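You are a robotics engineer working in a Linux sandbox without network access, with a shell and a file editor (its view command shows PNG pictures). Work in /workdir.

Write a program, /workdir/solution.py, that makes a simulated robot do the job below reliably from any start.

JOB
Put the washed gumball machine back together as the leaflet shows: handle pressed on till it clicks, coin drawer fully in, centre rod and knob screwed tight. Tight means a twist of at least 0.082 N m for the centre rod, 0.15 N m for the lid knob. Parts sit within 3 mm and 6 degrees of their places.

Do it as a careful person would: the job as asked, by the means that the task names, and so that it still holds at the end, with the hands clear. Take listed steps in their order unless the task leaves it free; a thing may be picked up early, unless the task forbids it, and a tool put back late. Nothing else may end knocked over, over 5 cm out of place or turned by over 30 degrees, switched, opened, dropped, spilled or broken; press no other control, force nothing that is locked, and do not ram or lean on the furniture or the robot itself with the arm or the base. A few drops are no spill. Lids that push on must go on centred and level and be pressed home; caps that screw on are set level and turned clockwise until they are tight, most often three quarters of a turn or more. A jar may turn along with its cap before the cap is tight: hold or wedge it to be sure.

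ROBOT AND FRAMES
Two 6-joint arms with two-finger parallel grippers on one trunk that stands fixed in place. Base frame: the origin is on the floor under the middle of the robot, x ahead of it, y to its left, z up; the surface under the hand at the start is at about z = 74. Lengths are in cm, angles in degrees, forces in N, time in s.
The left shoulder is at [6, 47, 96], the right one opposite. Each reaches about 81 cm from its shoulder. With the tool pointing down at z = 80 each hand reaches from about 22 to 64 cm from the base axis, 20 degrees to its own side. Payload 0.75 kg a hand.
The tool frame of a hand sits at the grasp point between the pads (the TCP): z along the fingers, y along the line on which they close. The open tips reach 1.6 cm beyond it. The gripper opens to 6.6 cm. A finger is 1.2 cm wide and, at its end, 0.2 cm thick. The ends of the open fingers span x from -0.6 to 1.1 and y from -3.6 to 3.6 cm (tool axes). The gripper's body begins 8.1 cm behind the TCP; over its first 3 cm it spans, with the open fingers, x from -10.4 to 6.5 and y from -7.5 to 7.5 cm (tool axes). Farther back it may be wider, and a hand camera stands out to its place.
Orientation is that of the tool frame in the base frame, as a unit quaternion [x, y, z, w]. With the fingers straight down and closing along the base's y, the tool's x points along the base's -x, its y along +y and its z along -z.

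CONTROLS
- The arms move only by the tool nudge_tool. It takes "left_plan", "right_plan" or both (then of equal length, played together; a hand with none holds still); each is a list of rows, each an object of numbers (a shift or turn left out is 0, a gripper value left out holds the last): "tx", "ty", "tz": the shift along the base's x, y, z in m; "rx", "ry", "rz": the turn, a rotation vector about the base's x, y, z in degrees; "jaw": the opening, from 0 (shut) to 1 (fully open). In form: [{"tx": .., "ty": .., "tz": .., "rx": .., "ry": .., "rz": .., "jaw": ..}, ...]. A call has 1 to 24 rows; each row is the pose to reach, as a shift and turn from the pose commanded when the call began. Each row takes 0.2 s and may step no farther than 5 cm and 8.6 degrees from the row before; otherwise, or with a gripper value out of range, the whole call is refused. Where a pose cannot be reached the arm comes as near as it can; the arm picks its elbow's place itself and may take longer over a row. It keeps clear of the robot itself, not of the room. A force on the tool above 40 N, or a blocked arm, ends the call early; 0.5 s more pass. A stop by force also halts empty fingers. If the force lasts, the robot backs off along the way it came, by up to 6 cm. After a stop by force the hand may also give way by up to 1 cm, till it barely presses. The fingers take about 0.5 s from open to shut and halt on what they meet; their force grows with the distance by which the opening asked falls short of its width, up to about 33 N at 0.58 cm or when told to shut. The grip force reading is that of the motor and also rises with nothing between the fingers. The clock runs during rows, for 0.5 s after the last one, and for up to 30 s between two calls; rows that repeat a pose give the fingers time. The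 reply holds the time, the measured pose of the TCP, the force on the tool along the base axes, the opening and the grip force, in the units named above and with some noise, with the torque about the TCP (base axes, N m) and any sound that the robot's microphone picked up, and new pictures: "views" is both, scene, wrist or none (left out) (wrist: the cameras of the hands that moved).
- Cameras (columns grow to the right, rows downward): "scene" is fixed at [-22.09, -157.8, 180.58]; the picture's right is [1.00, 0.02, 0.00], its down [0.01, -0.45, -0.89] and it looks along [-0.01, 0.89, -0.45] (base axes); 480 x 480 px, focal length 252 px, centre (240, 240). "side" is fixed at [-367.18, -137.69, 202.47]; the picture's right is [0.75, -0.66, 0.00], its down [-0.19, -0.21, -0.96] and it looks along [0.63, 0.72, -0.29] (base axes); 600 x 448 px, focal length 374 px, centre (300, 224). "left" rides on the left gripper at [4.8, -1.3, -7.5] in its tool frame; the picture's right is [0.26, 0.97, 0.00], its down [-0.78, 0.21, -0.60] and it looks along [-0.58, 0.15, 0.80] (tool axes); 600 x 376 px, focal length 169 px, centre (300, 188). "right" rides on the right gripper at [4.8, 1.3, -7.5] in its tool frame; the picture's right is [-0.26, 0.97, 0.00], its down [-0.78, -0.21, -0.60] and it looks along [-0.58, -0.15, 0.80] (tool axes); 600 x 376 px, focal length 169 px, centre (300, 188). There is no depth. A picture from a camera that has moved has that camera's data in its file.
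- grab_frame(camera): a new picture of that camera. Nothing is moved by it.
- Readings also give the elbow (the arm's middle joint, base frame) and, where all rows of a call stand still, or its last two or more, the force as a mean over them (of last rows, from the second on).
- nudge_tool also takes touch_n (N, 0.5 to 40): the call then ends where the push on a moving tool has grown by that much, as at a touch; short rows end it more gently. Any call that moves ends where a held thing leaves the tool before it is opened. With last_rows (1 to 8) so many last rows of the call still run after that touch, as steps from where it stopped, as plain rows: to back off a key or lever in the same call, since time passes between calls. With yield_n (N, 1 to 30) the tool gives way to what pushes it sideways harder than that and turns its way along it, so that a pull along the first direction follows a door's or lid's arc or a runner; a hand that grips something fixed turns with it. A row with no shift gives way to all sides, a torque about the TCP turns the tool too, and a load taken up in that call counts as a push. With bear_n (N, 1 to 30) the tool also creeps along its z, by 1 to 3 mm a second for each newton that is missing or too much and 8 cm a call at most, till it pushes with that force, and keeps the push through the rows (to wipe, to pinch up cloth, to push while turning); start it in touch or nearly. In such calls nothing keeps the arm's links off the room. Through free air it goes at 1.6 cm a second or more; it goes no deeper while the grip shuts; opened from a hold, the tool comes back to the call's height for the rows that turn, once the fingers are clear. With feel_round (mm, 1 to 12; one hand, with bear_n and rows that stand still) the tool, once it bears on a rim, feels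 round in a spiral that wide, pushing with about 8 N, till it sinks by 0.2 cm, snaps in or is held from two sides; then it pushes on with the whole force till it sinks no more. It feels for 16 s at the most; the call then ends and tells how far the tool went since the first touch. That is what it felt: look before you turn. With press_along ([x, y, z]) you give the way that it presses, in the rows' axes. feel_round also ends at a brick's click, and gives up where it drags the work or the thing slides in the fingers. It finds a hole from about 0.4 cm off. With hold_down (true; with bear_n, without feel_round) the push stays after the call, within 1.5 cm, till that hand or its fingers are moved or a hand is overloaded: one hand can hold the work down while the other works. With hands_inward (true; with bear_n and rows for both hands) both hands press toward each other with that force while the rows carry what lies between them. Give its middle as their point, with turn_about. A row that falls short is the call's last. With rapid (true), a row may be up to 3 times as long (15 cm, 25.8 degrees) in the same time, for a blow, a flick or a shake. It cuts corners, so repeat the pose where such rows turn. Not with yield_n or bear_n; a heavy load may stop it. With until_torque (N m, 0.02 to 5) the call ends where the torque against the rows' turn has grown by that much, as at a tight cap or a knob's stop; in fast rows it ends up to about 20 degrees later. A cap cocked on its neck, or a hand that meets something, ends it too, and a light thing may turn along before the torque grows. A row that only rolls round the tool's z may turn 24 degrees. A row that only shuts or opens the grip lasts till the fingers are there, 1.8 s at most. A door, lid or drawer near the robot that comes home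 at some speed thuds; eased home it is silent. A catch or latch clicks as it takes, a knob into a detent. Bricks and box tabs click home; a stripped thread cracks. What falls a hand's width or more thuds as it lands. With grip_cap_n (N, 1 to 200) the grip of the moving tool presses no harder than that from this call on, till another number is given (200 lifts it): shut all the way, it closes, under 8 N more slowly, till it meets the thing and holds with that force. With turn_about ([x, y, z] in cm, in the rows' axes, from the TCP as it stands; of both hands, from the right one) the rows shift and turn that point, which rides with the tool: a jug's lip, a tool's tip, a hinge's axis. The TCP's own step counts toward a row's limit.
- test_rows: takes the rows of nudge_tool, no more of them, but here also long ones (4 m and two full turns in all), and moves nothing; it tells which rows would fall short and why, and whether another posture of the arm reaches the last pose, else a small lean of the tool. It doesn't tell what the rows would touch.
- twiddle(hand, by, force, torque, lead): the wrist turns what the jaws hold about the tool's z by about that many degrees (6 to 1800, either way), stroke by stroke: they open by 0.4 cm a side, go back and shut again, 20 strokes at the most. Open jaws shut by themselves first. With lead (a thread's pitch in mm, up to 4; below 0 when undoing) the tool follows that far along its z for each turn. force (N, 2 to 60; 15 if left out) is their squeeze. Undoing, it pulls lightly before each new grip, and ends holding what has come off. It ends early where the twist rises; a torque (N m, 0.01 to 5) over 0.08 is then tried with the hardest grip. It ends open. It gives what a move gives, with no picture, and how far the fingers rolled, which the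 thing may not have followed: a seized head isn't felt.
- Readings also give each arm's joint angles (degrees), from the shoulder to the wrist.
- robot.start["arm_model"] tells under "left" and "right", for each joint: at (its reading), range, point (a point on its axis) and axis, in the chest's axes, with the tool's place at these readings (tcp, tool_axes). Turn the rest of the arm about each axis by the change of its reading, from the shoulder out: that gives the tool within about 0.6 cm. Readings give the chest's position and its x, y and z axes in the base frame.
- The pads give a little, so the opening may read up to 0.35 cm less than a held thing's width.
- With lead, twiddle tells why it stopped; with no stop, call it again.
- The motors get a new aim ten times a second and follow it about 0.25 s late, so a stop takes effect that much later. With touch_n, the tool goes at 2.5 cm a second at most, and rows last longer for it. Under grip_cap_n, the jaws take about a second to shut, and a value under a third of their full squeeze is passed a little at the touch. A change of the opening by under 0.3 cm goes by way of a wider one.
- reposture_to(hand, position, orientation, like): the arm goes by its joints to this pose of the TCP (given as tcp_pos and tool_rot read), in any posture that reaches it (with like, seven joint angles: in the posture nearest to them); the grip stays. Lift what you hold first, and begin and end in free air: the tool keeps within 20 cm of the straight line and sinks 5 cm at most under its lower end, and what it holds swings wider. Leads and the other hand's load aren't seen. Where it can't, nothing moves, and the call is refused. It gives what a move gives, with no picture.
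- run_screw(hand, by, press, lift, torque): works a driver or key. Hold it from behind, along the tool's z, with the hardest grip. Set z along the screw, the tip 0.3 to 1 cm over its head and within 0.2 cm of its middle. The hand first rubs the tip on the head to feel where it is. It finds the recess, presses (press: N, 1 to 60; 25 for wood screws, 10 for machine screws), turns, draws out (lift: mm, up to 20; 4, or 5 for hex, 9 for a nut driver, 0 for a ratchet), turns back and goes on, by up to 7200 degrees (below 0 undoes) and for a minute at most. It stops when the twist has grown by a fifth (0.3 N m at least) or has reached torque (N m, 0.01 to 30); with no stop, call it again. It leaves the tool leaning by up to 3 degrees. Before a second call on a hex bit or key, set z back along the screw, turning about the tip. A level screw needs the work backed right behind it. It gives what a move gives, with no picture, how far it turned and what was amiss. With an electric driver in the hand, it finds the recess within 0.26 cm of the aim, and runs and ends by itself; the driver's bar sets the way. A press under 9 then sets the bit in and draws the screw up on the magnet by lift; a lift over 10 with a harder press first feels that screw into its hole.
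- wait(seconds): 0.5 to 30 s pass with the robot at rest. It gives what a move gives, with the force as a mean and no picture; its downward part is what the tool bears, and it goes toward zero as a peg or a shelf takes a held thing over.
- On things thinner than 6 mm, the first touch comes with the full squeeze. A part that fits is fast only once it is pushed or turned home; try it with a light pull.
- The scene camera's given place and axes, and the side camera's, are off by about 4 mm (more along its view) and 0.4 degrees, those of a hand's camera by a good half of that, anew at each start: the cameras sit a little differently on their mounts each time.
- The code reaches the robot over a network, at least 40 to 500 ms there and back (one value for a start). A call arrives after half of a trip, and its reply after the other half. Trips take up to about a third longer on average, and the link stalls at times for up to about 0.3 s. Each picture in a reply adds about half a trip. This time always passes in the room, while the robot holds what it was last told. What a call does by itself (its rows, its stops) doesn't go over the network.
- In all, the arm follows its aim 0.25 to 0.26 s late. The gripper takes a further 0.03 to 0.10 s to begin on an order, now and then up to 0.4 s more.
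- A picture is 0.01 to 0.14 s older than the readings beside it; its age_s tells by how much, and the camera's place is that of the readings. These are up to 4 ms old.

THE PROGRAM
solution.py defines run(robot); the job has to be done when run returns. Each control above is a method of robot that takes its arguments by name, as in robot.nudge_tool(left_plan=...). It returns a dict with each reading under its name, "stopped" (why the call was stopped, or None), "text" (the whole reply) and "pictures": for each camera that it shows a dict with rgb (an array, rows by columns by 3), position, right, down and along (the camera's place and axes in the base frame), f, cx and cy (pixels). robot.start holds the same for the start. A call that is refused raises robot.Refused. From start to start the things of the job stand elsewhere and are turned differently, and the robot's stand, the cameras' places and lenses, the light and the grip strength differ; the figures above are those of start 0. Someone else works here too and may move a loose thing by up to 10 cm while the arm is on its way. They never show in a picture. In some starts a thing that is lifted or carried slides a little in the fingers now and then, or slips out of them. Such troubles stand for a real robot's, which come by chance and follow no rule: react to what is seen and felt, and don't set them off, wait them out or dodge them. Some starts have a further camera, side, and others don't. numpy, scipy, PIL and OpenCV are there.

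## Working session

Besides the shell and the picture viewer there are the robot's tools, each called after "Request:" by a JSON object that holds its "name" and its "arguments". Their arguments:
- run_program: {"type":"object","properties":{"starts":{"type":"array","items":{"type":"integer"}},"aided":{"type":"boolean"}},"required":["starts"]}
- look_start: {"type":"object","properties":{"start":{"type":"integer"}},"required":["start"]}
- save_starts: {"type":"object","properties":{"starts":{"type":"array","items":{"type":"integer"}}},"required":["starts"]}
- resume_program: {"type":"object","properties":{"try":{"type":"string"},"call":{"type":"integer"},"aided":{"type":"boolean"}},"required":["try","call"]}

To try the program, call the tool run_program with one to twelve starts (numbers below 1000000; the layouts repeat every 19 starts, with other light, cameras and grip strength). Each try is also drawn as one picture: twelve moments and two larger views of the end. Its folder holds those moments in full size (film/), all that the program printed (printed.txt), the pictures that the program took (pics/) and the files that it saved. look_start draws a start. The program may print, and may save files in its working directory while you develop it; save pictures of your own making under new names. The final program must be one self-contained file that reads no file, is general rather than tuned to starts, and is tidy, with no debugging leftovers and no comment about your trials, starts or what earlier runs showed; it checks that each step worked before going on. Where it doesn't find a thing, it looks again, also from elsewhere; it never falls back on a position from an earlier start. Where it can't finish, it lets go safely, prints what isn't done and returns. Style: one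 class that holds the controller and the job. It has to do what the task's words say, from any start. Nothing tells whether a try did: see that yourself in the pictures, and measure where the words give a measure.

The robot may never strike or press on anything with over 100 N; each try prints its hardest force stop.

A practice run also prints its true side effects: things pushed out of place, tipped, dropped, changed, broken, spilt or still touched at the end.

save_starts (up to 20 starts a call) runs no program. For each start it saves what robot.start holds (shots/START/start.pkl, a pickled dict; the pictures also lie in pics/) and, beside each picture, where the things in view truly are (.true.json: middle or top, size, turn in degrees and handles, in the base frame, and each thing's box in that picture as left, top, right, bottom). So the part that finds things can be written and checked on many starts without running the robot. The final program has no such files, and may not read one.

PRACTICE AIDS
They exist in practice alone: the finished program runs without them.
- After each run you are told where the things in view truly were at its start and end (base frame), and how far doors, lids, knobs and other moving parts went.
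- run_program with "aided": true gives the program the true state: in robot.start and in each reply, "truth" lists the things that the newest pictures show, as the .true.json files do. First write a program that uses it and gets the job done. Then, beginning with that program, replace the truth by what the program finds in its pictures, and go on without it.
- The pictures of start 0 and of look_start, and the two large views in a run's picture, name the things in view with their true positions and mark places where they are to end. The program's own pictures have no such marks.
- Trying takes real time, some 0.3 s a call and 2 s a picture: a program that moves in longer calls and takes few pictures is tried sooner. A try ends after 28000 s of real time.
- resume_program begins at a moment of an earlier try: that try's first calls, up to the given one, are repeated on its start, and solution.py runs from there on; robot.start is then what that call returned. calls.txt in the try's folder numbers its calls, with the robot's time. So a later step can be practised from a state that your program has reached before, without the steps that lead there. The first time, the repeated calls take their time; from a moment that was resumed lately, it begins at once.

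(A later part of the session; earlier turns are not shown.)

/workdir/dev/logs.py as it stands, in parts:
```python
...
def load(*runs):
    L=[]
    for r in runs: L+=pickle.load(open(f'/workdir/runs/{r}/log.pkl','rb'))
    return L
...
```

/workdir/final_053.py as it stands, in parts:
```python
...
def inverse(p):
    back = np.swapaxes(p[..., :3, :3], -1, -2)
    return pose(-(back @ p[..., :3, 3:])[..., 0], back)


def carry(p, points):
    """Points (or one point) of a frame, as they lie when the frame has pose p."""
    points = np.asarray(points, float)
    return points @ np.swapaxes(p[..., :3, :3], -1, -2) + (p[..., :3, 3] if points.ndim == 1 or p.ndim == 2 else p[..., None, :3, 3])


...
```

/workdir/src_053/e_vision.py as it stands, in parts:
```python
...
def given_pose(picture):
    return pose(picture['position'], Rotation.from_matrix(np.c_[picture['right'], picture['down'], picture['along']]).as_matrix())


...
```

Request:
{"name": "run_program", "arguments": {"starts": [118,119,120,121,122,123,124,126,127,128,129,130]}}

```text
start 118: the program ran to its end; ended at 1011 s after 285 calls; force stops 0; side effects: none; picture: runs/053_start118/film.png
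truly, at the start (base frame, cm): gumball machine body middle [27.2, 0.5, 78.5], turned -161.0 degrees; coin drawer middle [33.1, 16.5, 75.3], turned 70.0 degrees; gumball chute middle [44.2, 41.3, 75.7], turned 118.0 degrees; coin plate middle [34.4, -26.1, 74.8], turned 55.0 degrees; dispensing wheel middle [38.9, 55.2, 75.0], turned -83.0 degrees; baffle plate middle [52.8, -27.8, 74.7], turned 163.0 degrees; globe ring middle [65.7, 36.8, 74.8], turned -76.0 degrees; gumball globe middle [48.2, 23.5, 79.0], turned 57.0 degrees; globe lid middle [30.5, 38.3, 75.1], turned -163.0 degrees; turning handle middle [42.7, 2.9, 75.2], turned 167.0 degrees; centre rod middle [40.3, -16.9, 81.9], turned -69.0 degrees; lid knob middle [47.6, -16.9, 74.9], turned -110.0 degrees; rod rest middle [40.3, -16.9, 75.5], turned -69.0 degrees
truly, at the end (base frame, cm): gumball machine body middle [27.2, 0.5, 78.5], turned -161.0 degrees; coin drawer middle [33.1, 16.5, 75.3], turned 70.0 degrees; gumball chute middle [44.2, 41.3, 75.7], turned 118.0 degrees; coin plate middle [34.4, -26.1, 74.8], turned 55.0 degrees; dispensing wheel middle [38.9, 55.2, 75.0], turned -83.0 degrees; baffle plate middle [52.8, -27.8, 74.7], turned 163.0 degrees; globe ring middle [65.7, 36.8, 74.8], turned -76.0 degrees; gumball globe middle [48.2, 23.5, 79.0], turned 57.0 degrees; globe lid middle [30.5, 38.3, 75.1], turned -163.0 degrees; turning handle middle [42.7, 2.9, 75.2], turned 167.0 degrees; centre rod middle [40.3, -16.9, 81.9], turned -69.0 degrees; lid knob middle [47.6, -16.9, 74.9], turned -110.0 degrees
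Setback: the dispensing wheel is nowhere to be seen.
Setback: the dispensing wheel is nowhere to be seen.
Setback: the dispensing wheel is nowhere to be seen.
Setback: the dispensing wheel is nowhere to be seen.
Setback: the dispensing wheel is nowhere to be seen.
Setback: the dispensing wheel is nowhere to be seen.
Setback: the dispensing wheel is nowhere to be seen.
Setback: the dispensing wheel is nowhere to be seen.
Not done: coin drawer, chute, coin plate, handle, dispensing wheel, baffle plate, centre rod, globe ring, globe, lid, lid knob

start 119: the program ran to its end; ended at 1501 s after 768 calls; force stops 0; side effects: none; picture: runs/053_start119/film.png
truly, at the start (base frame, cm): gumball machine body middle [45.8, -15.0, 78.5], turned -55.0 degrees; coin drawer middle [40.5, -33.9, 75.3], turned -99.0 degrees; gumball chute middle [60.3, 17.6, 75.7], turned 134.0 degrees; coin plate middle [33.2, -20.6, 74.8], turned 99.0 degrees; dispensing wheel middle [42.2, 6.5, 75.0], turned -4.0 degrees; baffle plate middle [69.2, -45.0, 74.7], turned 177.0 degrees; globe ring middle [51.3, 34.2, 74.8], turned 179.0 degrees; gumball globe middle [57.5, 5.9, 79.0], turned 173.0 degrees; globe lid middle [36.5, 20.6, 75.1], turned -120.0 degrees; turning handle middle [39.0, -43.3, 75.2], turned -104.0 degrees; centre rod middle [66.4, -22.1, 81.9], turned -74.0 degrees
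truly, at the end (base frame, cm): gumball machine body middle [33.6, -7.9, 78.5], turned 21.0 degrees; coin drawer middle [37.3, -6.2, 75.9], turned 20.0 degrees; gumball chute middle [36.0, -14.1, 76.3], turned 20.0 degrees; coin plate middle [35.7, -13.5, 80.4], turned 21.0 degrees; dispensing wheel middle [33.4, -7.5, 81.2], turned -100.0 degrees; baffle plate middle [33.4, -7.5, 82.9], turned -159.0 degrees; globe ring middle [33.5, -7.6, 83.4], turned 57.0 degrees; gumball globe middle [33.5, -7.5, 88.3], turned 135.0 degrees; globe lid middle [33.6, -7.5, 93.7], turned 101.0 degrees; turning handle middle [36.1, -14.5, 79.5], turned 21.0 degrees; centre rod middle [33.5, -7.6, 88.6], turned 50.0 degrees; lid knob middle [33.5, -7.6, 95.8], turned 55.0 degrees; folded teal t-shirt middle [42.1, 54.0, 77.1], turned -89.0 degrees; folded teal t-shirt middle [42.0, 53.2, 75.0], turned -91.0 degrees
Setback: the dispensing wheel is not where it was.
Setback: the lid knob slipped out of the fingers.

start 120: the program ran to its end; ended at 1452 s after 719 calls; force stops 0; side effects: none; picture: runs/053_start120/film.png
truly, at the start (base frame, cm): gumball machine body middle [47.1, -11.0, 78.5], turned -65.0 degrees; coin drawer middle [69.5, -30.7, 75.3], turned -117.0 degrees; gumball chute middle [34.0, -12.7, 75.7], turned -85.0 degrees; coin plate middle [60.4, -19.3, 74.8], turned -10.0 degrees; dispensing wheel middle [38.8, 7.0, 75.0], turned -7.0 degrees; baffle plate middle [43.2, -42.2, 74.7], turned 164.0 degrees; globe ring middle [55.4, 32.0, 74.8], turned -165.0 degrees; gumball globe middle [61.3, 13.0, 79.0], turned 155.0 degrees; globe lid middle [36.9, 26.1, 75.1], turned -109.0 degrees; turning handle middle [46.7, -28.3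, 75.2], turned -150.0 degrees; centre rod middle [55.3, -28.4, 81.9], turned -77.0 degrees; lid knob middle [38.0, -25.4, 74.9], turned 124.0 degrees; rod rest middle [55.3, -28.4, 75.5], turned -77.0 degrees
truly, at the end (base frame, cm): gumball machine body middle [33.6, -8.2, 78.5], turned -95.0 degrees; coin drawer middle [33.7, -12.0, 75.9], turned -94.0 degrees; coin plate middle [27.6, -7.7, 80.4], turned -95.0 degrees; dispensing wheel middle [34.0, -8.3, 81.2], turned 26.0 degrees; baffle plate middle [34.0, -8.1, 82.9], turned 85.0 degrees; globe ring middle [34.0, -8.1, 83.4], turned -141.0 degrees; gumball globe middle [34.0, -8.1, 88.3], turned 121.0 degrees; globe lid middle [33.9, -8.1, 93.7], turned -39.0 degrees; turning handle middle [26.6, -7.6, 79.5], turned 85.0 degrees; centre rod middle [34.0, -8.2, 88.6], turned -9.0 degrees; lid knob middle [34.0, -8.2, 95.8], turned -125.0 degrees; folded teal t-shirt middle [42.1, 54.0, 77.1], turned -89.0 degrees; folded teal t-shirt middle [42.0, 53.2, 75.0], turned -91.0 degrees
Setback: the coin plate slipped out of the fingers.
Setback: the globe ring is not where it was.

start 121: the program ran to its end; ended at 1474 s after 768 calls; force stops 0; side effects: none; picture: runs/053_start121/film.png
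truly, at the start (base frame, cm): gumball machine body middle [64.7, -9.7, 78.5], turned 76.0 degrees; coin drawer middle [41.4, -18.8, 75.3], turned -89.0 degrees; gumball chute middle [46.7, -4.0, 75.7], turned 61.0 degrees; coin plate middle [38.2, 0.0, 74.8], turned 108.0 degrees; dispensing wheel middle [35.1, 15.4, 75.0], turned -178.0 degrees; baffle plate middle [69.3, -38.8, 74.7], turned 28.0 degrees; globe ring middle [61.9, 29.8, 74.8], turned -124.0 degrees; gumball globe middle [57.3, 9.2, 79.0], turned -166.0 degrees; globe lid middle [40.3, 31.4, 75.1], turned -34.0 degrees; turning handle middle [33.6, -19.0, 75.2], turned 156.0 degrees; centre rod middle [61.5, -22.5, 81.9], turned -75.0 degrees; lid knob middle [53.5, -16.3, 74.9], turned 85.0 degrees
truly, at the end (base frame, cm): gumball machine body middle [35.8, -6.6, 78.5], turned 24.0 degrees; gumball chute middle [38.5, -12.7, 76.3], turned 24.0 degrees; coin plate middle [38.3, -12.1, 80.4], turned 24.0 degrees; dispensing wheel middle [35.6, -6.3, 81.2], turned -96.0 degrees; baffle plate middle [35.6, -6.2, 82.9], turned 24.0 degrees; globe ring middle [35.6, -6.2, 83.4], turned -140.0 degrees; gumball globe middle [35.6, -6.1, 88.3], turned 159.0 degrees; globe lid middle [35.6, -6.2, 93.7], turned 48.0 degrees; turning handle middle [38.7, -13.1, 79.5], turned 24.0 degrees; centre rod middle [35.6, -6.3, 88.6], turned 119.0 degrees; lid knob middle [35.6, -6.3, 95.8], turned 63.0 degrees; folded teal t-shirt middle [42.1, 59.0, 77.1], turned -89.0 degrees; folded teal t-shirt middle [42.0, 58.2, 75.0], turned -91.0 degrees
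Setback: the centre rod does not stand on its thread.

start 122: the program ran to its end; ended at 1731 s after 728 calls; force stops 0; side effects: none; picture: runs/053_start122/film.png
truly, at the start (base frame, cm): gumball machine body middle [52.4, -10.8, 78.5], turned -97.0 degrees; coin drawer middle [63.3, -29.6, 75.3], turned -69.0 degrees; gumball chute middle [37.6, 10.9, 75.7], turned -22.0 degrees; coin plate middle [38.3, -7.7, 74.8], turned 154.0 degrees; dispensing wheel middle [52.5, 10.5, 75.0], turned -81.0 degrees; baffle plate middle [57.5, -42.8, 74.7], turned 176.0 degrees; globe ring middle [59.5, 31.5, 74.8], turned -114.0 degrees; gumball globe middle [74.1, 12.0, 79.0], turned 180.0 degrees; globe lid middle [45.4, 23.0, 75.1], turned -82.0 degrees; turning handle middle [52.2, -31.2, 75.2], turned -173.0 degrees; centre rod middle [74.6, -20.4, 81.9], turned -68.0 degrees; lid knob middle [40.8, -44.7, 74.9], turned 115.0 degrees
truly, at the end (base frame, cm): gumball machine body middle [38.8, -9.7, 78.5], turned -131.0 degrees; coin drawer middle [36.5, -12.9, 75.9], turned -132.0 degrees; coin plate middle [34.2, -5.8, 80.4], turned -131.0 degrees; dispensing wheel middle [39.0, -10.0, 81.2], turned -132.0 degrees; baffle plate middle [39.1, -9.9, 82.9], turned -132.0 degrees; globe ring middle [39.0, -9.9, 83.4], turned -143.0 degrees; gumball globe middle [39.0, -10.0, 88.3], turned 115.0 degrees; globe lid middle [39.1, -9.9, 93.7], turned 165.0 degrees; centre rod middle [39.1, -10.0, 88.6], turned 21.0 degrees; lid knob middle [39.1, -10.0, 95.8], turned -97.0 degrees; folded teal t-shirt middle [47.1, 59.0, 77.1], turned -89.0 degrees

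start 123: the program ran to its end; ended at 1324 s after 670 calls; force stops 0; side effects: none; picture: runs/053_start123/film.png
truly, at the start (base frame, cm): gumball machine body middle [51.8, -14.8, 78.5], turned 20.0 degrees; coin drawer middle [30.9, -14.7, 75.3], turned 174.0 degrees; gumball chute middle [36.0, 2.1, 75.7], turned -116.0 degrees; coin plate middle [39.4, -49.0, 74.8], turned -129.0 degrees; dispensing wheel middle [29.0, 13.2, 75.0], turned -31.0 degrees; baffle plate middle [27.5, -39.3, 74.7], turned 106.0 degrees; globe ring middle [57.0, 18.4, 74.8], turned -18.0 degrees; gumball globe middle [58.8, 0.9, 79.0], turned 92.0 degrees; globe lid middle [36.7, 27.5, 75.1], turned -97.0 degrees; turning handle middle [27.3, -0.1, 75.2], turned 73.0 degrees; centre rod middle [37.9, -22.3, 81.9], turned -85.0 degrees; lid knob middle [51.4, -34.1, 74.9], turned 64.0 degrees; rod rest middle [37.9, -22.3, 75.5], turned -85.0 degrees; leaflet middle [80.3, -12.0, 87.3], turned -89.0 degrees
truly, at the end (base frame, cm): gumball machine body middle [34.8, -5.1, 78.5], turned -116.0 degrees; coin drawer middle [33.4, -8.8, 75.9], turned -116.0 degrees; gumball chute middle [28.8, -2.2, 76.3], turned -116.0 degrees; coin plate middle [29.4, -2.5, 80.4], turned -116.0 degrees; dispensing wheel middle [35.1, -5.3, 81.2], turned 5.0 degrees; baffle plate middle [35.2, -5.3, 82.9], turned -116.0 degrees; globe ring middle [35.2, -5.3, 83.4], turned -54.0 degrees; gumball globe middle [35.2, -5.3, 88.3], turned 81.0 degrees; globe lid middle [35.2, -5.2, 93.7], turned -40.0 degrees; turning handle middle [28.5, -2.0, 79.5], turned 64.0 degrees; centre rod middle [35.1, -5.3, 88.6], turned 155.0 degrees; lid knob middle [35.1, -5.3, 95.8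], turned 67.0 degrees; folded teal t-shirt middle [32.1, 54.0, 77.1], turned -89.0 degrees; folded teal t-shirt middle [32.0, 53.2, 75.0], turned -91.0 degrees

start 124: the program ran to its end; ended at 1503 s after 752 calls; force stops 0; side effects: none; picture: runs/053_start124/film.png
truly, at the start (base frame, cm): gumball machine body middle [39.9, -12.9, 78.5], turned -1.0 degrees; coin drawer middle [57.6, -1.3, 75.3], turned 68.0 degrees; gumball chute middle [40.8, 26.2, 75.7], turned 79.0 degrees; coin plate middle [37.2, -30.7, 74.8], turned 47.0 degrees; dispensing wheel middle [30.4, 15.1, 75.0], turned 22.0 degrees; baffle plate middle [52.7, -32.5, 74.7], turned -36.0 degrees; globe ring middle [64.5, 38.9, 74.8], turned 112.0 degrees; gumball globe middle [54.1, 20.5, 79.0], turned -44.0 degrees; globe lid middle [37.2, 40.0, 75.1], turned -18.0 degrees; turning handle middle [26.8, 5.2, 75.2], turned -157.0 degrees; centre rod middle [53.1, -20.0, 81.9], turned -81.0 degrees; lid knob middle [48.3, -1.9, 74.9], turned -130.0 degrees; rod rest middle [53.1, -20.0, 75.5], turned -81.0 degrees
truly, at the end (base frame, cm): gumball machine body middle [30.7, -8.1, 78.5], turned 42.0 degrees; coin drawer middle [33.4, -5.2, 75.9], turned 41.0 degrees; gumball chute middle [35.1, -13.0, 76.3], turned 42.0 degrees; coin plate middle [34.7, -12.5, 80.4], turned 42.0 degrees; dispensing wheel middle [30.5, -7.8, 81.2], turned 41.0 degrees; baffle plate middle [30.5, -7.8, 82.9], turned 42.0 degrees; globe ring middle [30.4, -7.8, 83.4], turned 53.0 degrees; gumball globe middle [30.5, -7.8, 88.3], turned -64.0 degrees; globe lid middle [30.4, -7.8, 93.7], turned 26.0 degrees; turning handle middle [35.4, -13.3, 79.5], turned 42.0 degrees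; centre rod middle [30.5, -7.8, 88.6], turned -6.0 degrees; lid knob middle [30.5, -7.8, 95.8], turned 120.0 degrees
Setback: the dispensing wheel is not where it was.

start 126: the program ran to its end; ended at 1650 s after 683 calls; force stops 0; side effects: none; picture: runs/053_start126/film.png
truly, at the start (base frame, cm): gumball machine body middle [63.7, -18.8, 78.5], turned 71.0 degrees; coin drawer middle [49.2, -54.8, 75.3], turned -15.0 degrees; gumball chute middle [45.8, -45.3, 75.7], turned 13.0 degrees; coin plate middle [45.2, -33.4, 74.8], turned 133.0 degrees; dispensing wheel middle [36.1, -1.0, 75.0], turned -7.0 degrees; baffle plate middle [64.5, -59.2, 74.7], turned 138.0 degrees; globe ring middle [58.7, 23.5, 74.8], turned -169.0 degrees; gumball globe middle [57.3, 4.5, 79.0], turned 20.0 degrees; globe lid middle [34.7, 16.3, 75.1], turned 161.0 degrees; turning handle middle [38.5, -34.3, 75.2], turned -61.0 degrees; centre rod middle [59.3, -34.2, 81.9], turned -69.0 degrees; lid knob middle [31.8, -55.4, 74.9], turned -153.0 degrees; rod rest middle [59.3, -34.2, 75.5], turned -69.0 degrees
truly, at the end (base frame, cm): gumball machine body middle [36.9, -14.4, 78.5], turned 19.0 degrees; coin drawer middle [40.7, -12.8, 75.9], turned 18.0 degrees; gumball chute middle [39.0, -20.7, 76.3], turned 18.0 degrees; coin plate middle [38.8, -20.1, 80.4], turned 19.0 degrees; dispensing wheel middle [36.8, -14.1, 81.2], turned 17.0 degrees; baffle plate middle [36.8, -14.0, 82.9], turned -161.0 degrees; globe ring middle [36.8, -14.1, 83.4], turned 114.0 degrees; gumball globe middle [36.9, -14.1, 88.3], turned -31.0 degrees; globe lid middle [36.8, -14.1, 93.7], turned 84.0 degrees; turning handle middle [39.1, -21.1, 79.5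], turned 19.0 degrees; centre rod middle [36.8, -14.1, 88.6], turned 124.0 degrees; lid knob middle [36.8, -14.1, 95.8], turned -21.0 degrees; folded teal t-shirt middle [42.1, 44.0, 77.1], turned -89.0 degrees; folded teal t-shirt middle [42.0, 43.2, 75.0], turned -91.0 degrees
Setback: the globe ring lies askew.

start 127: the program ran to its end; ended at 1437 s after 738 calls; force stops 0; side effects: none; picture: runs/053_start127/film.png
truly, at the start (base frame, cm): gumball machine body middle [46.5, -11.4, 78.5], turned -42.0 degrees; coin drawer middle [62.2, -24.6, 75.3], turned 6.0 degrees; gumball chute middle [66.1, -8.8, 75.7], turned -124.0 degrees; coin plate middle [37.8, -25.4, 74.8], turned 96.0 degrees; dispensing wheel middle [42.1, 6.1, 75.0], turned 112.0 degrees; baffle plate middle [73.5, -50.7, 74.7], turned 134.0 degrees; globe ring middle [63.8, 19.6, 74.8], turned 156.0 degrees; gumball globe middle [63.0, 3.0, 79.0], turned -90.0 degrees; globe lid middle [47.8, 23.6, 75.1], turned 36.0 degrees; turning handle middle [38.9, -46.3, 75.2], turned 29.0 degrees; centre rod middle [53.7, -40.7, 81.9], turned -88.0 degrees; lid knob middle [63.6, -33.8, 74.9], turned 118.0 degrees; rod rest middle [53.7, -40.7, 75.5], turned -88.0 degrees
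truly, at the end (base frame, cm): gumball machine body middle [39.7, -9.5, 78.5], turned -114.0 degrees; coin drawer middle [38.5, -13.2, 75.9], turned -114.0 degrees; coin plate middle [34.3, -7.0, 80.4], turned -114.0 degrees; dispensing wheel middle [40.1, -9.7, 81.2], turned 126.0 degrees; baffle plate middle [40.1, -9.6, 82.9], turned 66.0 degrees; globe ring middle [40.0, -9.7, 83.4], turned 123.0 degrees; gumball globe middle [40.1, -9.6, 88.3], turned -127.0 degrees; globe lid middle [40.1, -9.6, 93.7], turned 65.0 degrees; centre rod middle [40.1, -9.6, 88.6], turned -20.0 degrees; lid knob middle [40.1, -9.6, 95.8], turned 63.0 degrees; folded teal t-shirt middle [47.1, 49.0, 77.1], turned -89.0 degrees; folded teal t-shirt middle [47.0, 48.2, 75.0], turned -91.0 degrees

start 128: the program ran to its end; ended at 1601 s after 714 calls; force stops 1, the hardest at 40 N; side effects: none; picture: runs/053_start128/film.png
truly, at the start (base frame, cm): gumball machine body middle [42.5, -9.7, 78.5], turned 106.0 degrees; coin drawer middle [58.6, -7.6, 75.3], turned 9.0 degrees; gumball chute middle [32.0, 11.4, 75.7], turned -22.0 degrees; coin plate middle [50.3, -26.5, 74.8], turned -160.0 degrees; dispensing wheel middle [50.0, 19.3, 75.0], turned 120.0 degrees; baffle plate middle [37.5, -33.3, 74.7], turned -61.0 degrees; globe ring middle [68.6, 44.0, 74.8], turned -102.0 degrees; gumball globe middle [68.1, 16.6, 79.0], turned -152.0 degrees; globe lid middle [41.6, 39.9, 75.1], turned -49.0 degrees; turning handle middle [55.6, -18.2, 75.2], turned -178.0 degrees; centre rod middle [64.8, -18.2, 81.9], turned -89.0 degrees; lid knob middle [30.8, -13.9, 74.9], turned -38.0 degrees; rod rest middle [64.8, -18.2, 75.5], turned -89.0 degrees
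truly, at the end (base frame, cm): gumball machine body middle [34.9, -4.3, 78.5], turned 57.0 degrees; coin drawer middle [36.7, -0.8, 75.9], turned 57.0 degrees; gumball chute middle [40.5, -7.9, 76.3], turned 57.0 degrees; coin plate middle [39.9, -7.5, 80.4], turned 57.0 degrees; dispensing wheel middle [34.6, -4.0, 81.2], turned 177.0 degrees; baffle plate middle [34.6, -4.1, 82.9], turned -123.0 degrees; globe ring middle [34.5, -4.1, 83.4], turned -148.0 degrees; gumball globe middle [34.6, -4.1, 88.3], turned -174.0 degrees; globe lid middle [34.6, -4.2, 93.7], turned 5.0 degrees; turning handle middle [40.8, -8.1, 79.5], turned 57.0 degrees; centre rod middle [34.6, -4.1, 88.6], turned 148.0 degrees; lid knob middle [34.6, -4.1, 95.8], turned -120.0 degrees
Setback: the globe ring is not where it was.

start 129: the program ran to its end; ended at 1583 s after 762 calls; force stops 0; side effects: none; picture: runs/053_start129/film.png
truly, at the start (base frame, cm): gumball machine body middle [52.9, -18.4, 78.5], turned -155.0 degrees; coin drawer middle [30.1, -13.0, 75.3], turned -170.0 degrees; gumball chute middle [32.3, -2.3, 75.7], turned -51.0 degrees; coin plate middle [38.7, -31.2, 74.8], turned 74.0 degrees; dispensing wheel middle [44.1, 16.6, 75.0], turned -127.0 degrees; baffle plate middle [53.5, -45.5, 74.7], turned -38.0 degrees; globe ring middle [60.3, 18.7, 74.8], turned -107.0 degrees; gumball globe middle [51.4, -1.0, 79.0], turned 96.0 degrees; globe lid middle [33.5, 30.7, 75.1], turned -164.0 degrees; turning handle middle [32.2, -25.5, 75.2], turned 93.0 degrees; centre rod middle [56.2, -31.0, 81.9], turned -88.0 degrees; lid knob middle [34.5, -20.6, 74.9], turned -96.0 degrees; rod rest middle [56.2, -31.0, 75.5], turned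 -88.0 degrees
truly, at the end (base frame, cm): gumball machine body middle [31.4, -8.6, 78.5], turned -141.0 degrees; dispensing wheel middle [31.6, -8.9, 81.2], turned 99.0 degrees; baffle plate middle [31.7, -8.9, 82.9], turned 39.0 degrees; globe ring middle [31.7, -8.9, 83.4], turned -169.0 degrees; gumball globe middle [31.6, -8.8, 88.3], turned 70.0 degrees; globe lid middle [31.7, -8.8, 93.7], turned -107.0 degrees; centre rod middle [31.7, -8.9, 88.6], turned 6.0 degrees; lid knob middle [31.7, -8.9, 95.8], turned -145.0 degrees; folded teal t-shirt middle [37.1, 54.0, 77.1], turned -89.0 degrees; folded teal t-shirt middle [37.0, 53.2, 75.0], turned -91.0 degrees

start 130: the program ran to its end; ended at 1491 s after 712 calls; force stops 0; side effects: none; picture: runs/053_start130/film.png
truly, at the start (base frame, cm): gumball machine body middle [33.0, 9.8, 78.5], turned -84.0 degrees; coin drawer middle [30.4, -12.0, 75.3], turned 14.0 degrees; gumball chute middle [39.8, -2.9, 75.7], turned -123.0 degrees; coin plate middle [43.8, -17.2, 74.8], turned 163.0 degrees; dispensing wheel middle [49.7, 10.9, 75.0], turned -177.0 degrees; baffle plate middle [48.9, -38.3, 74.7], turned -88.0 degrees; globe ring middle [51.0, 40.6, 74.8], turned -109.0 degrees; gumball globe middle [64.4, 9.8, 79.0], turned -171.0 degrees; globe lid middle [49.8, 26.4, 75.1], turned 174.0 degrees; turning handle middle [39.0, -10.5, 75.2], turned 52.0 degrees; centre rod middle [43.3, -25.8, 81.9], turned -95.0 degrees; lid knob middle [35.8, -33.3, 74.9], turned 73.0 degrees; rod rest middle [43.3, -25.8, 75.5], turned -95.0 degrees
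truly, at the end (base frame, cm): gumball machine body middle [32.0, 7.8, 78.5], turned 137.0 degrees; coin drawer middle [28.8, 10.1, 75.9], turned 137.0 degrees; gumball chute middle [36.5, 12.6, 76.3], turned 137.0 degrees; coin plate middle [36.0, 12.2, 80.4], turned 137.0 degrees; dispensing wheel middle [31.8, 7.5, 81.2], turned 137.0 degrees; baffle plate middle [31.7, 7.6, 82.9], turned 137.0 degrees; globe ring middle [31.7, 7.5, 83.4], turned -172.0 degrees; gumball globe middle [31.7, 7.5, 88.3], turned 143.0 degrees; globe lid middle [31.7, 7.4, 93.7], turned 131.0 degrees; turning handle middle [36.8, 13.0, 79.5], turned 137.0 degrees; centre rod middle [31.7, 7.5, 88.6], turned 152.0 degrees; lid knob middle [31.7, 7.5, 95.8], turned 148.0 degrees; folded teal t-shirt middle [37.1, 64.0, 77.1], turned -89.0 degrees; folded teal t-shirt middle [37.0, 63.2, 75.0], turned -91.0 degrees
```

```bash
cd /workdir; export OMP_NUM_THREADS=1; grep -n "WORK_AREA =\|CELLS =\|^LOOKS" -A8 src/e_vision.py | head -70; grep -n "^def tints" -A32 src/e_vision.py; cat > /tmp/w118.py <<'E'
import json,glob
exec(open('/workdir/final_053.py').read())
ims=[]
for f in sorted(glob.glob('runs/053_start118/pics/*_left.json')):
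    p=json.load(open(f)); cam=given_pose(p); v=carry(inverse(cam),np.array([38.9,55.2,75]))
    uv=v[:2]/v[2]*p['f']+(300,188)
    if v[2]>0 and 0<uv[0]<600 and 0<uv[1]<376 and len(ims)<9:
        im=cv2.imread(f[:-4]+'png'); cv2.circle(im,tuple(uv.astype(int).tolist()),40,(255,0,255),1); cv2.putText(im,f[-13:-5],(5,25),0,0.8,(0,255,255),2); ims.append(im)
ims+=[ims[0]*0]*(9-len(ims))
cv2.imwrite('/tmp/s118.png',np.vstack([np.hstack(ims[i:i+3]) for i in (0,3,6)]))
E
python /tmp/w118.py; ls runs/053_start118/pics | wc -l
```

```text
185:CELLS = np.stack(np.meshgrid(np.arange(10, 92, CELL), np.arange(-76, 76, CELL), [TABLE], indexing='ij'), -1)[:, :, 0]
186:WORK_AREA = (np.abs(CELLS[..., 0] - 50) < 30) & (np.abs(CELLS[..., 1]) < 66)
187-
188-
189-def look(tint, tolerance, height, radius, hole=0.0):
190-    """How a part looks from above: a disc of this tint at this height."""
191-    return SimpleNamespace(tint=np.array(tint), tolerance=np.array(tolerance), height=height, radius=radius, hole=hole)
192-
193-
194-RED, BLACK, CHROME = ((-0.85, 0.95, 0.05), (0.9, 0.5, 0.15)), ((-1.6, 0, 0), (0.7, 0.15, 0.15)), ((-0.7, 0, 0), (0.45, 0.1, 0.1))
195:LOOKS = dict(body=look(*RED, 6, 6.5), lid=look(*RED, 1, 4.5), baffle=look((-0.75, -0.6, -0.5), (0.6, 0.3, 0.25), 0.3, 4.6),
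196-             ring=look(*BLACK, 1, 5.6, 4), wheel=look((0.17, 0.012, -0.04), (0.15, 0.04, 0.022), 1, 4.6),
197-             rest=look((-0.55, 0.2, -0.33), (0.4, 0.08, 0.1), 0.7, 3.2), drawer=look(*BLACK, 1.5, 3),
198-             globe=look((-0.1, -0.045, -0.012), (0.3, 0.025, 0.03), 4.5, 6), plate=look((-0.5, 0.15, -0.8), (0.8, 0.25, 0.6), 1.6, 1.2),
199-             knob=look((-0.6, 0.25, -0.9), (0.8, 0.25, 0.45), 1, 1.3), chute=look(*CHROME, 1.2, 2.2),
200-             handle=look((-1.3, 0, 0), (0.65, 0.15, 0.15), 1.6, 1.3), rod=look(*CHROME, 0.8, 7))
201-
202-
203-def tints(view, camera):
203:def tints(view, camera):
204-    """The picture's tints; the table's own colour is taken from its middle, and its brightness locally."""
205-    colours = np.log(view.image + 8)
206-    tint = np.dstack([colours.mean(2), colours[..., 0] - colours[..., 1], colours[..., 2] - colours[..., 1]])
207-    middle = CELLS[(np.abs(CELLS[..., 0] - 52) < 20) & (np.abs(CELLS[..., 1] - 3) < 40)][::3]
208-    samples = look_up(tint, pixels(view, carry(inverse(camera), middle)))[clearness(view, camera, middle) > 0]
209-    if len(samples) < 50:
210-        return np.full_like(tint, np.nan)
211-    typical = samples[::len(samples) // 50 or 1]
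212-    alike = (np.abs(samples - typical[:, None]) < (0.3, 0.02, 0.02)).all(-1)
213-    tint -= np.median(samples[alike[alike.sum(1).argmax()]], 0)
214-    table = ((np.abs(tint) < (0.45, 0.025, 0.025)).all(-1) & (view.mask == 0)).astype(np.float32)
215-    tint[..., 0] -= cv2.blur(tint[..., 0] * table, (91, 91)) / (cv2.blur(table, (91, 91)) + 0.02)
216-    return tint
217-
218-
219-def looks_bare(tint):
220-    return (np.abs(tint) < (0.45, 0.03, 0.03)).all(-1)
221-
222-
223-def around(place, radius):
224-    return norm(CELLS[..., :2] - place[:2]) < radius
225-
226-
227-def disc_mean(values, radius, hole=0.0):
228-    offsets = norm(np.stack(np.meshgrid(*[np.arange(-24, 25) * CELL] * 2), -1))
229-    kernel = np.clip((radius - offsets) / CELL + 0.5, 0, 1) * (offsets >= hole)
230-    return cv2.filter2D(values, -1, kernel / kernel.sum())
231-
232-
233-def bar_mean(values, length):
234-    """The greatest mean along a bar through each cell, less that beside the bar."""
235-    x, y = np.meshgrid(*[np.arange(-14, 15) * CELL] * 2)
196
```

View /tmp/s118.png

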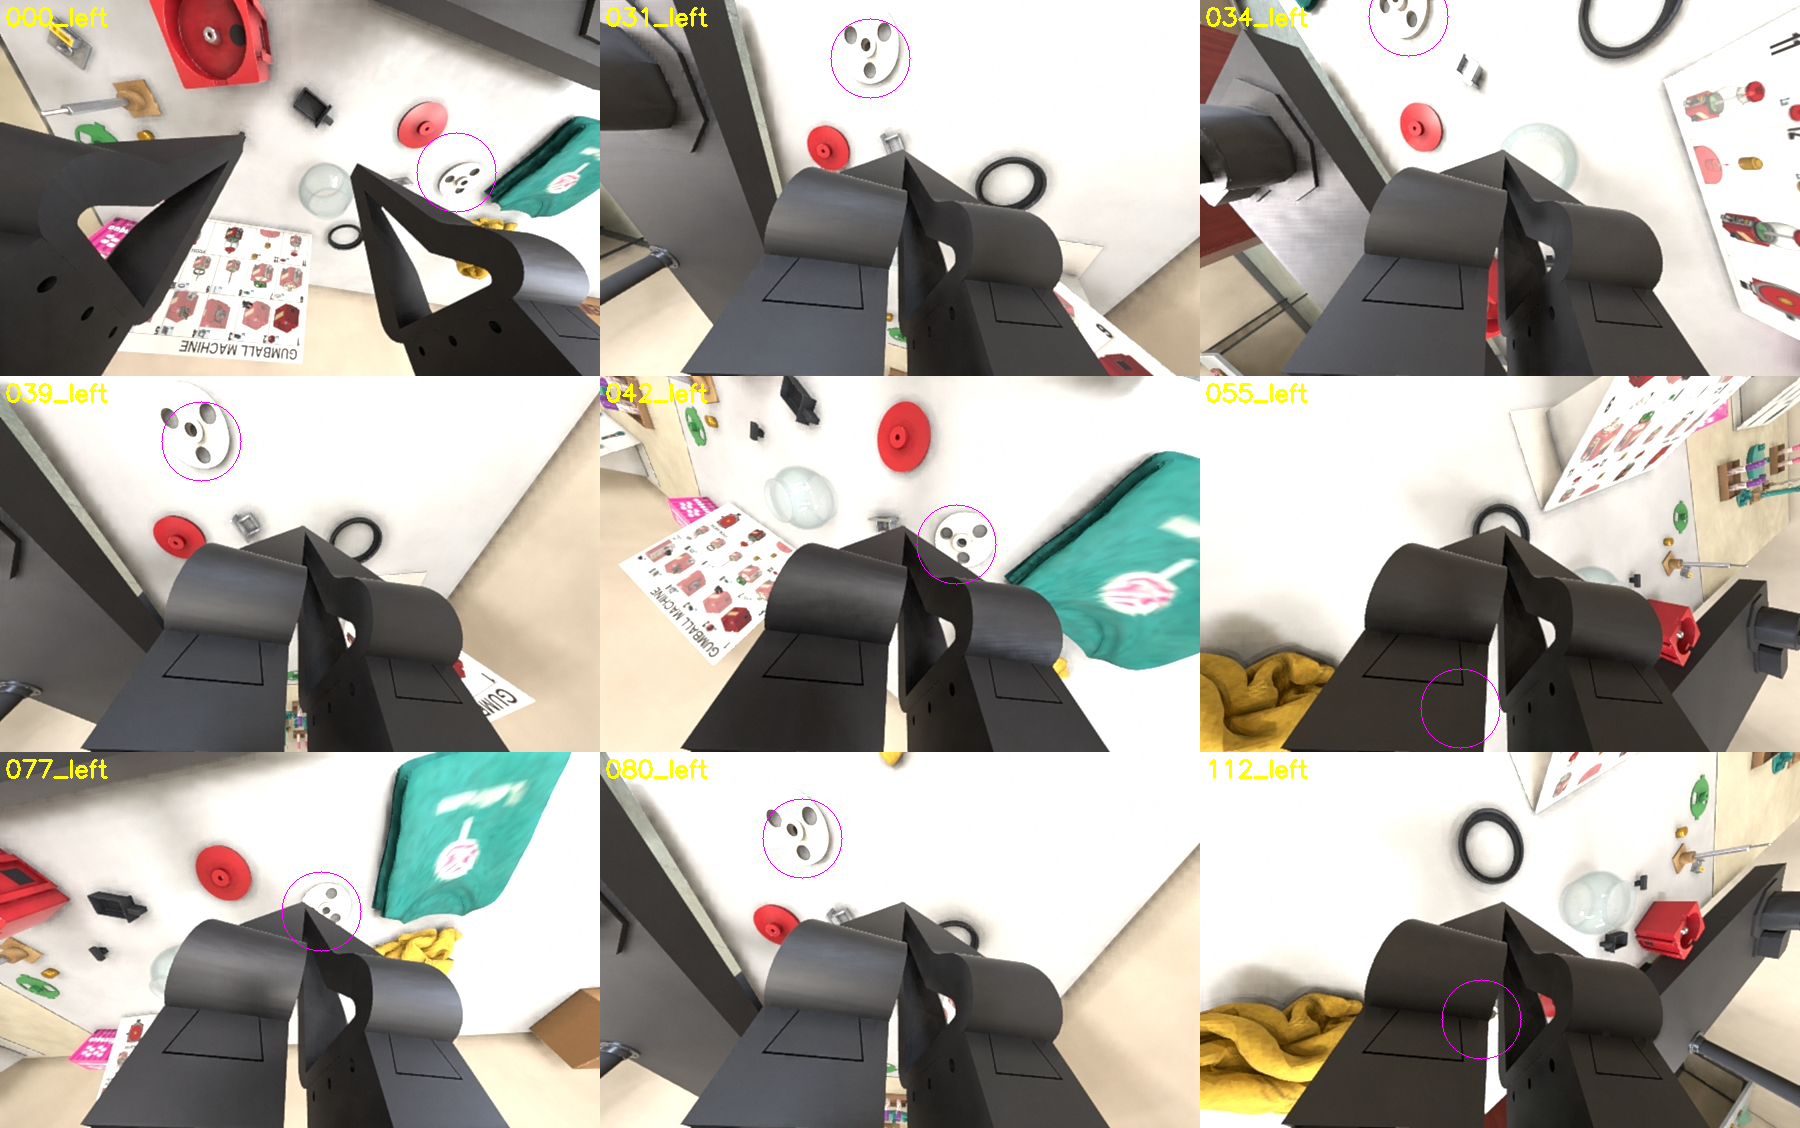

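```bash
cd /workdir; grep -n "def wheel_shape" -A10 src/c_parts.py; grep -n "wheel" src/c_parts.py; sed -n 233,260p src/e_vision.py; grep -n "^def judged" -A45 src/e_vision.py; grep -n "^def convincing" -A4 src/e_vision.py; grep -n "def calibrate" -A50 src/k_finding.py; cat dev/t_rod2.py | head -40; cat dev/xw.py; cat dev/common.py
```

```text
61:def wheel_shape():
62-    holes = [placed(spin(Z, a), lines(arc(1.1, 1, centre=(3, 0), pieces=14))) for a in (0, 120, 240)]
63-    return join(lathe([(4.6, 0), (4.6, 1), (1.39, 1), (1.39, 1.98), (0.83, 1.98), (0.83, 0)]), *holes)
64-
65-
66-def baffle_shape():
67-    half = join(box(4.55, 5.4, -0.85, 0.85, 0, 0.29), rectangle(-1.39, 1.39, 1.62, 3.89, 0.29))
68-    return join(lathe([(4.6, 0), (4.6, 0.29), (1.13, 0.29), (1.13, 1.5), (0.5, 1.5), (0.5, 0)]),
69-                half, placed(spin(Z, 180), half))
70-
71-
61:def wheel_shape():
139:    wheel=part('dispensing wheel', wheel_shape(), 0.35, [disc(4.6, 0, 1), disc(1.4, 0, 2)], shift(z=6.2), 120),
def bar_mean(values, length):
    """The greatest mean along a bar through each cell, less that beside the bar."""
    x, y = np.meshgrid(*[np.arange(-14, 15) * CELL] * 2)
    means = []
    for a in np.radians(np.arange(0, 180, 10)):
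        inside, across = np.abs(x * np.cos(a) + y * np.sin(a)) < length / 2, np.abs(y * np.cos(a) - x * np.sin(a))
        bar, beside = inside & (across < 0.6), inside & (across > 1.3) & (across < 2.3)
        means.append(cv2.filter2D(values, -1, bar / bar.sum() - beside / beside.sum()))
    return np.max(means, 0)


def silhouette(view, model, seen):
    mask = np.zeros(view.mask.shape, np.uint8)
    points = carry(seen, outline(model, inverse(seen)[:3, 3])[0])
    if points[:, 2].min() > 2:
        cv2.fillConvexPoly(mask, cv2.convexHull(np.round(pixels(view, points)).astype(np.int32)), 1)
    return cv2.dilate(mask, round_kernel(3))
130:def judged(view, model, seen, blockers, penalty=0):
131-    """How well a pose agrees with the picture. Worth is the share of its edges that fit, less a penalty; evidence is
132-    their amount beyond chance, by which poses are compared."""
133-    edges = edges_in(view, model, seen, blockers)
134-    weight, worth = edges.weight.sum(), -1
135-    if weight > 5:
136-        miss, clear = nearest_edges(view, edges, 1.5)
137-        worth = (clear * np.exp(-0.5 * (miss / 0.7) ** 2)) @ edges.weight / weight - penalty
138-    return SimpleNamespace(seen=seen, worth=worth, weight=weight, evidence=(worth - 0.3) * max(weight, 5), share=edges.share,
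139-                           knowledge=np.zeros((6, 6)))
140-
141-
142-def convincing(found):
143-    return found.worth > 0.33 + 0.6 / np.sqrt(found.weight + 1)
144-
145-
146-def fine_fit(view, model, seen, expected, doubt, blockers):
147-    """Pulls the pose onto the nearest edges; also gives what the picture tells of it (knowledge)."""
148-    prior, knowledge = np.linalg.inv(doubt + spread(0.002, 0.01)), np.zeros((6, 6))
149-    for reach in (5, 3.5, 2.5, 2, 1.5):
150-        edges = edges_in(view, model, seen, blockers)
151-        if edges.weight.sum() < 5:
152-            break
153-        miss, clear = nearest_edges(view, edges, reach)
154-        weight = edges.weight * clear / (1 + (miss / (0.35 * reach)) ** 2)
155-        weight *= 1 / 0.35 ** 2 / np.sqrt(1 + edges.weight.sum() / 20)
156-        knowledge = (edges.slope.T * weight) @ edges.slope
157-        seen = moved(seen, np.linalg.solve(knowledge + prior, edges.slope.T @ (weight * miss) + prior @ step_between(seen, expected)))
158-    away = step_between(expected, seen)
159-    found = judged(view, model, seen, blockers, 0.004 * away @ prior @ away)
160-    found.knowledge = knowledge
161-    return found
162-
163-
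164-def fit(view, model, expected, doubt, blockers=NO_FACES):
165-    """The model's pose in the camera's frame, given where it is expected and the doubt of that."""
166-    starts = rough_fit(view, model, expected, doubt, blockers)
167-    if np.abs(step_between(expected, starts[0]) / np.repeat([0.3, 2], 3)).max() > 1:
168-        starts += rough_fit(view, model, starts[0], doubt * 0.1, blockers)[:1]
169-    if starts[0] is not expected:
170-        starts.append(expected)
171-    return max((fine_fit(view, model, s, expected, doubt, blockers) for s in starts), key=lambda found: found.evidence)
172-
173-
174-def clearness(view, camera, places):
175-    """How well a camera with this pose would show each place: from 0 (hidden, far or at a slant) to 1."""
142:def convincing(found):
143-    return found.worth > 0.33 + 0.6 / np.sqrt(found.weight + 1)
144-
145-
146-def fine_fit(view, model, seen, expected, doubt, blockers):
232:    def calibrate(self, arm):
233-        """Looks at the body from the postures that tell most about the arm's errors."""
234-        self.park(self.other(arm))
235-        done = []
236-        for _ in range(3):
237-            q = self.viewpoints(arm, carry(self.where('body'), 5 * Z), [19, 24, 32], [35, 50, 65, 80], margin=3)[0]
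238-            q = self.random.permutation(q[q[:, 2] > 42])[:120]  # a stretched arm's friction reads as a great force
239-            if not len(q):
240-                return
241-            seen, doubt = self.foresee(arm, self.readings_for(arm, q), 'body')
242-            noise = np.array([seen_from(s, READING_NOISE) + spread(0.02, 0.1) for s in seen])
243-            gain = np.log(np.linalg.det(np.eye(6) + np.linalg.inv(noise) @ doubt))
244-            done.append(q[(self.effort(arm, q) - gain + 0.15 * norm(seen[:, :3, 3]) + sum(5 * (norm(q - d) < 40) for d in done)).argmin()])
245-            self.travel(arm, done[-1])
246-            self.sight(arm, 'body')
247-            for name in set(self.lying()) - self.lost - {'body'}:
248-                if norm((self.where(name) - self.camera(arm.view))[:3, 3]) < 28:
249-                    self.measure(arm.view, name)
exec(open('/workdir/dev/off.py').read())
def load(run):
    global D,L,me
    D=pickle.load(open(f'/workdir/runs/{run}/log.pkl','rb')); L=D['log']
    me=Off(SimpleNamespace(start=pickle.load(open('/workdir/shots/0/start.pkl','rb')))); me.__dict__.update(D['state']); me.machine=PARTS['body'].model
    return me
def view(i):
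    e=L[i]; arm=me.arms[e['side']]; arm.read=e['read']
    v=me.view_of(arm,dict(f=e['f'],cx=e['centre'][0]+.5,cy=e['centre'][1]+.5,rgb=cv2.imdecode(e['rgb'],1))); v.mask=finger_mask(v,e['mount'],e['gap']); v.cam=e['camera']; return v
if __name__=='__main__':
  ims=[]
  for run,ids,c in(('033_start1',(104,105),(63.3,-17)),('033_start1',(111,112),(63.3,-17)),('033_start4',(102,103),(38.7,-7.2)),('033_start2',(98,99),(53,-20))):
    me=load(run); me.views=[view(i) for i in ids]; me.lost={'rod'}
    print(run,[(p[:2].round(1),round(float(l),2)) for p,l in me.likely_places('rod',around(np.array(c),18))])
    for v in me.views:
        t,w=me.from_above(v,.6,'rod'); i,j=np.nonzero(around(np.array(c),18)); s=np.s_[i.min():i.max(),j.min():j.max()]
        im=np.clip(128+t[s]*(250,1500,1500),0,255)*(w[s]>0.01)[...,None]; ims.append(cv2.resize(im.astype('u1'),(300,300),interpolation=0))
  sheet(ims,'/tmp/a.png',4,1,False)
def run(robot): dev_run(robot,lambda me:me.work())

def trel(name):
    b,t=_DEV.now.get('body'),_DEV.now.get(name)
    if b and t: note('      TRUE',name,'in body',carry(inverse(true_pose(b)),t['centre']),'yaw',wrap(t['yaw']-b['yaw']),'tilt',t['tilt'],'body',b['centre'],b['yaw'],b['tilt'])
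```

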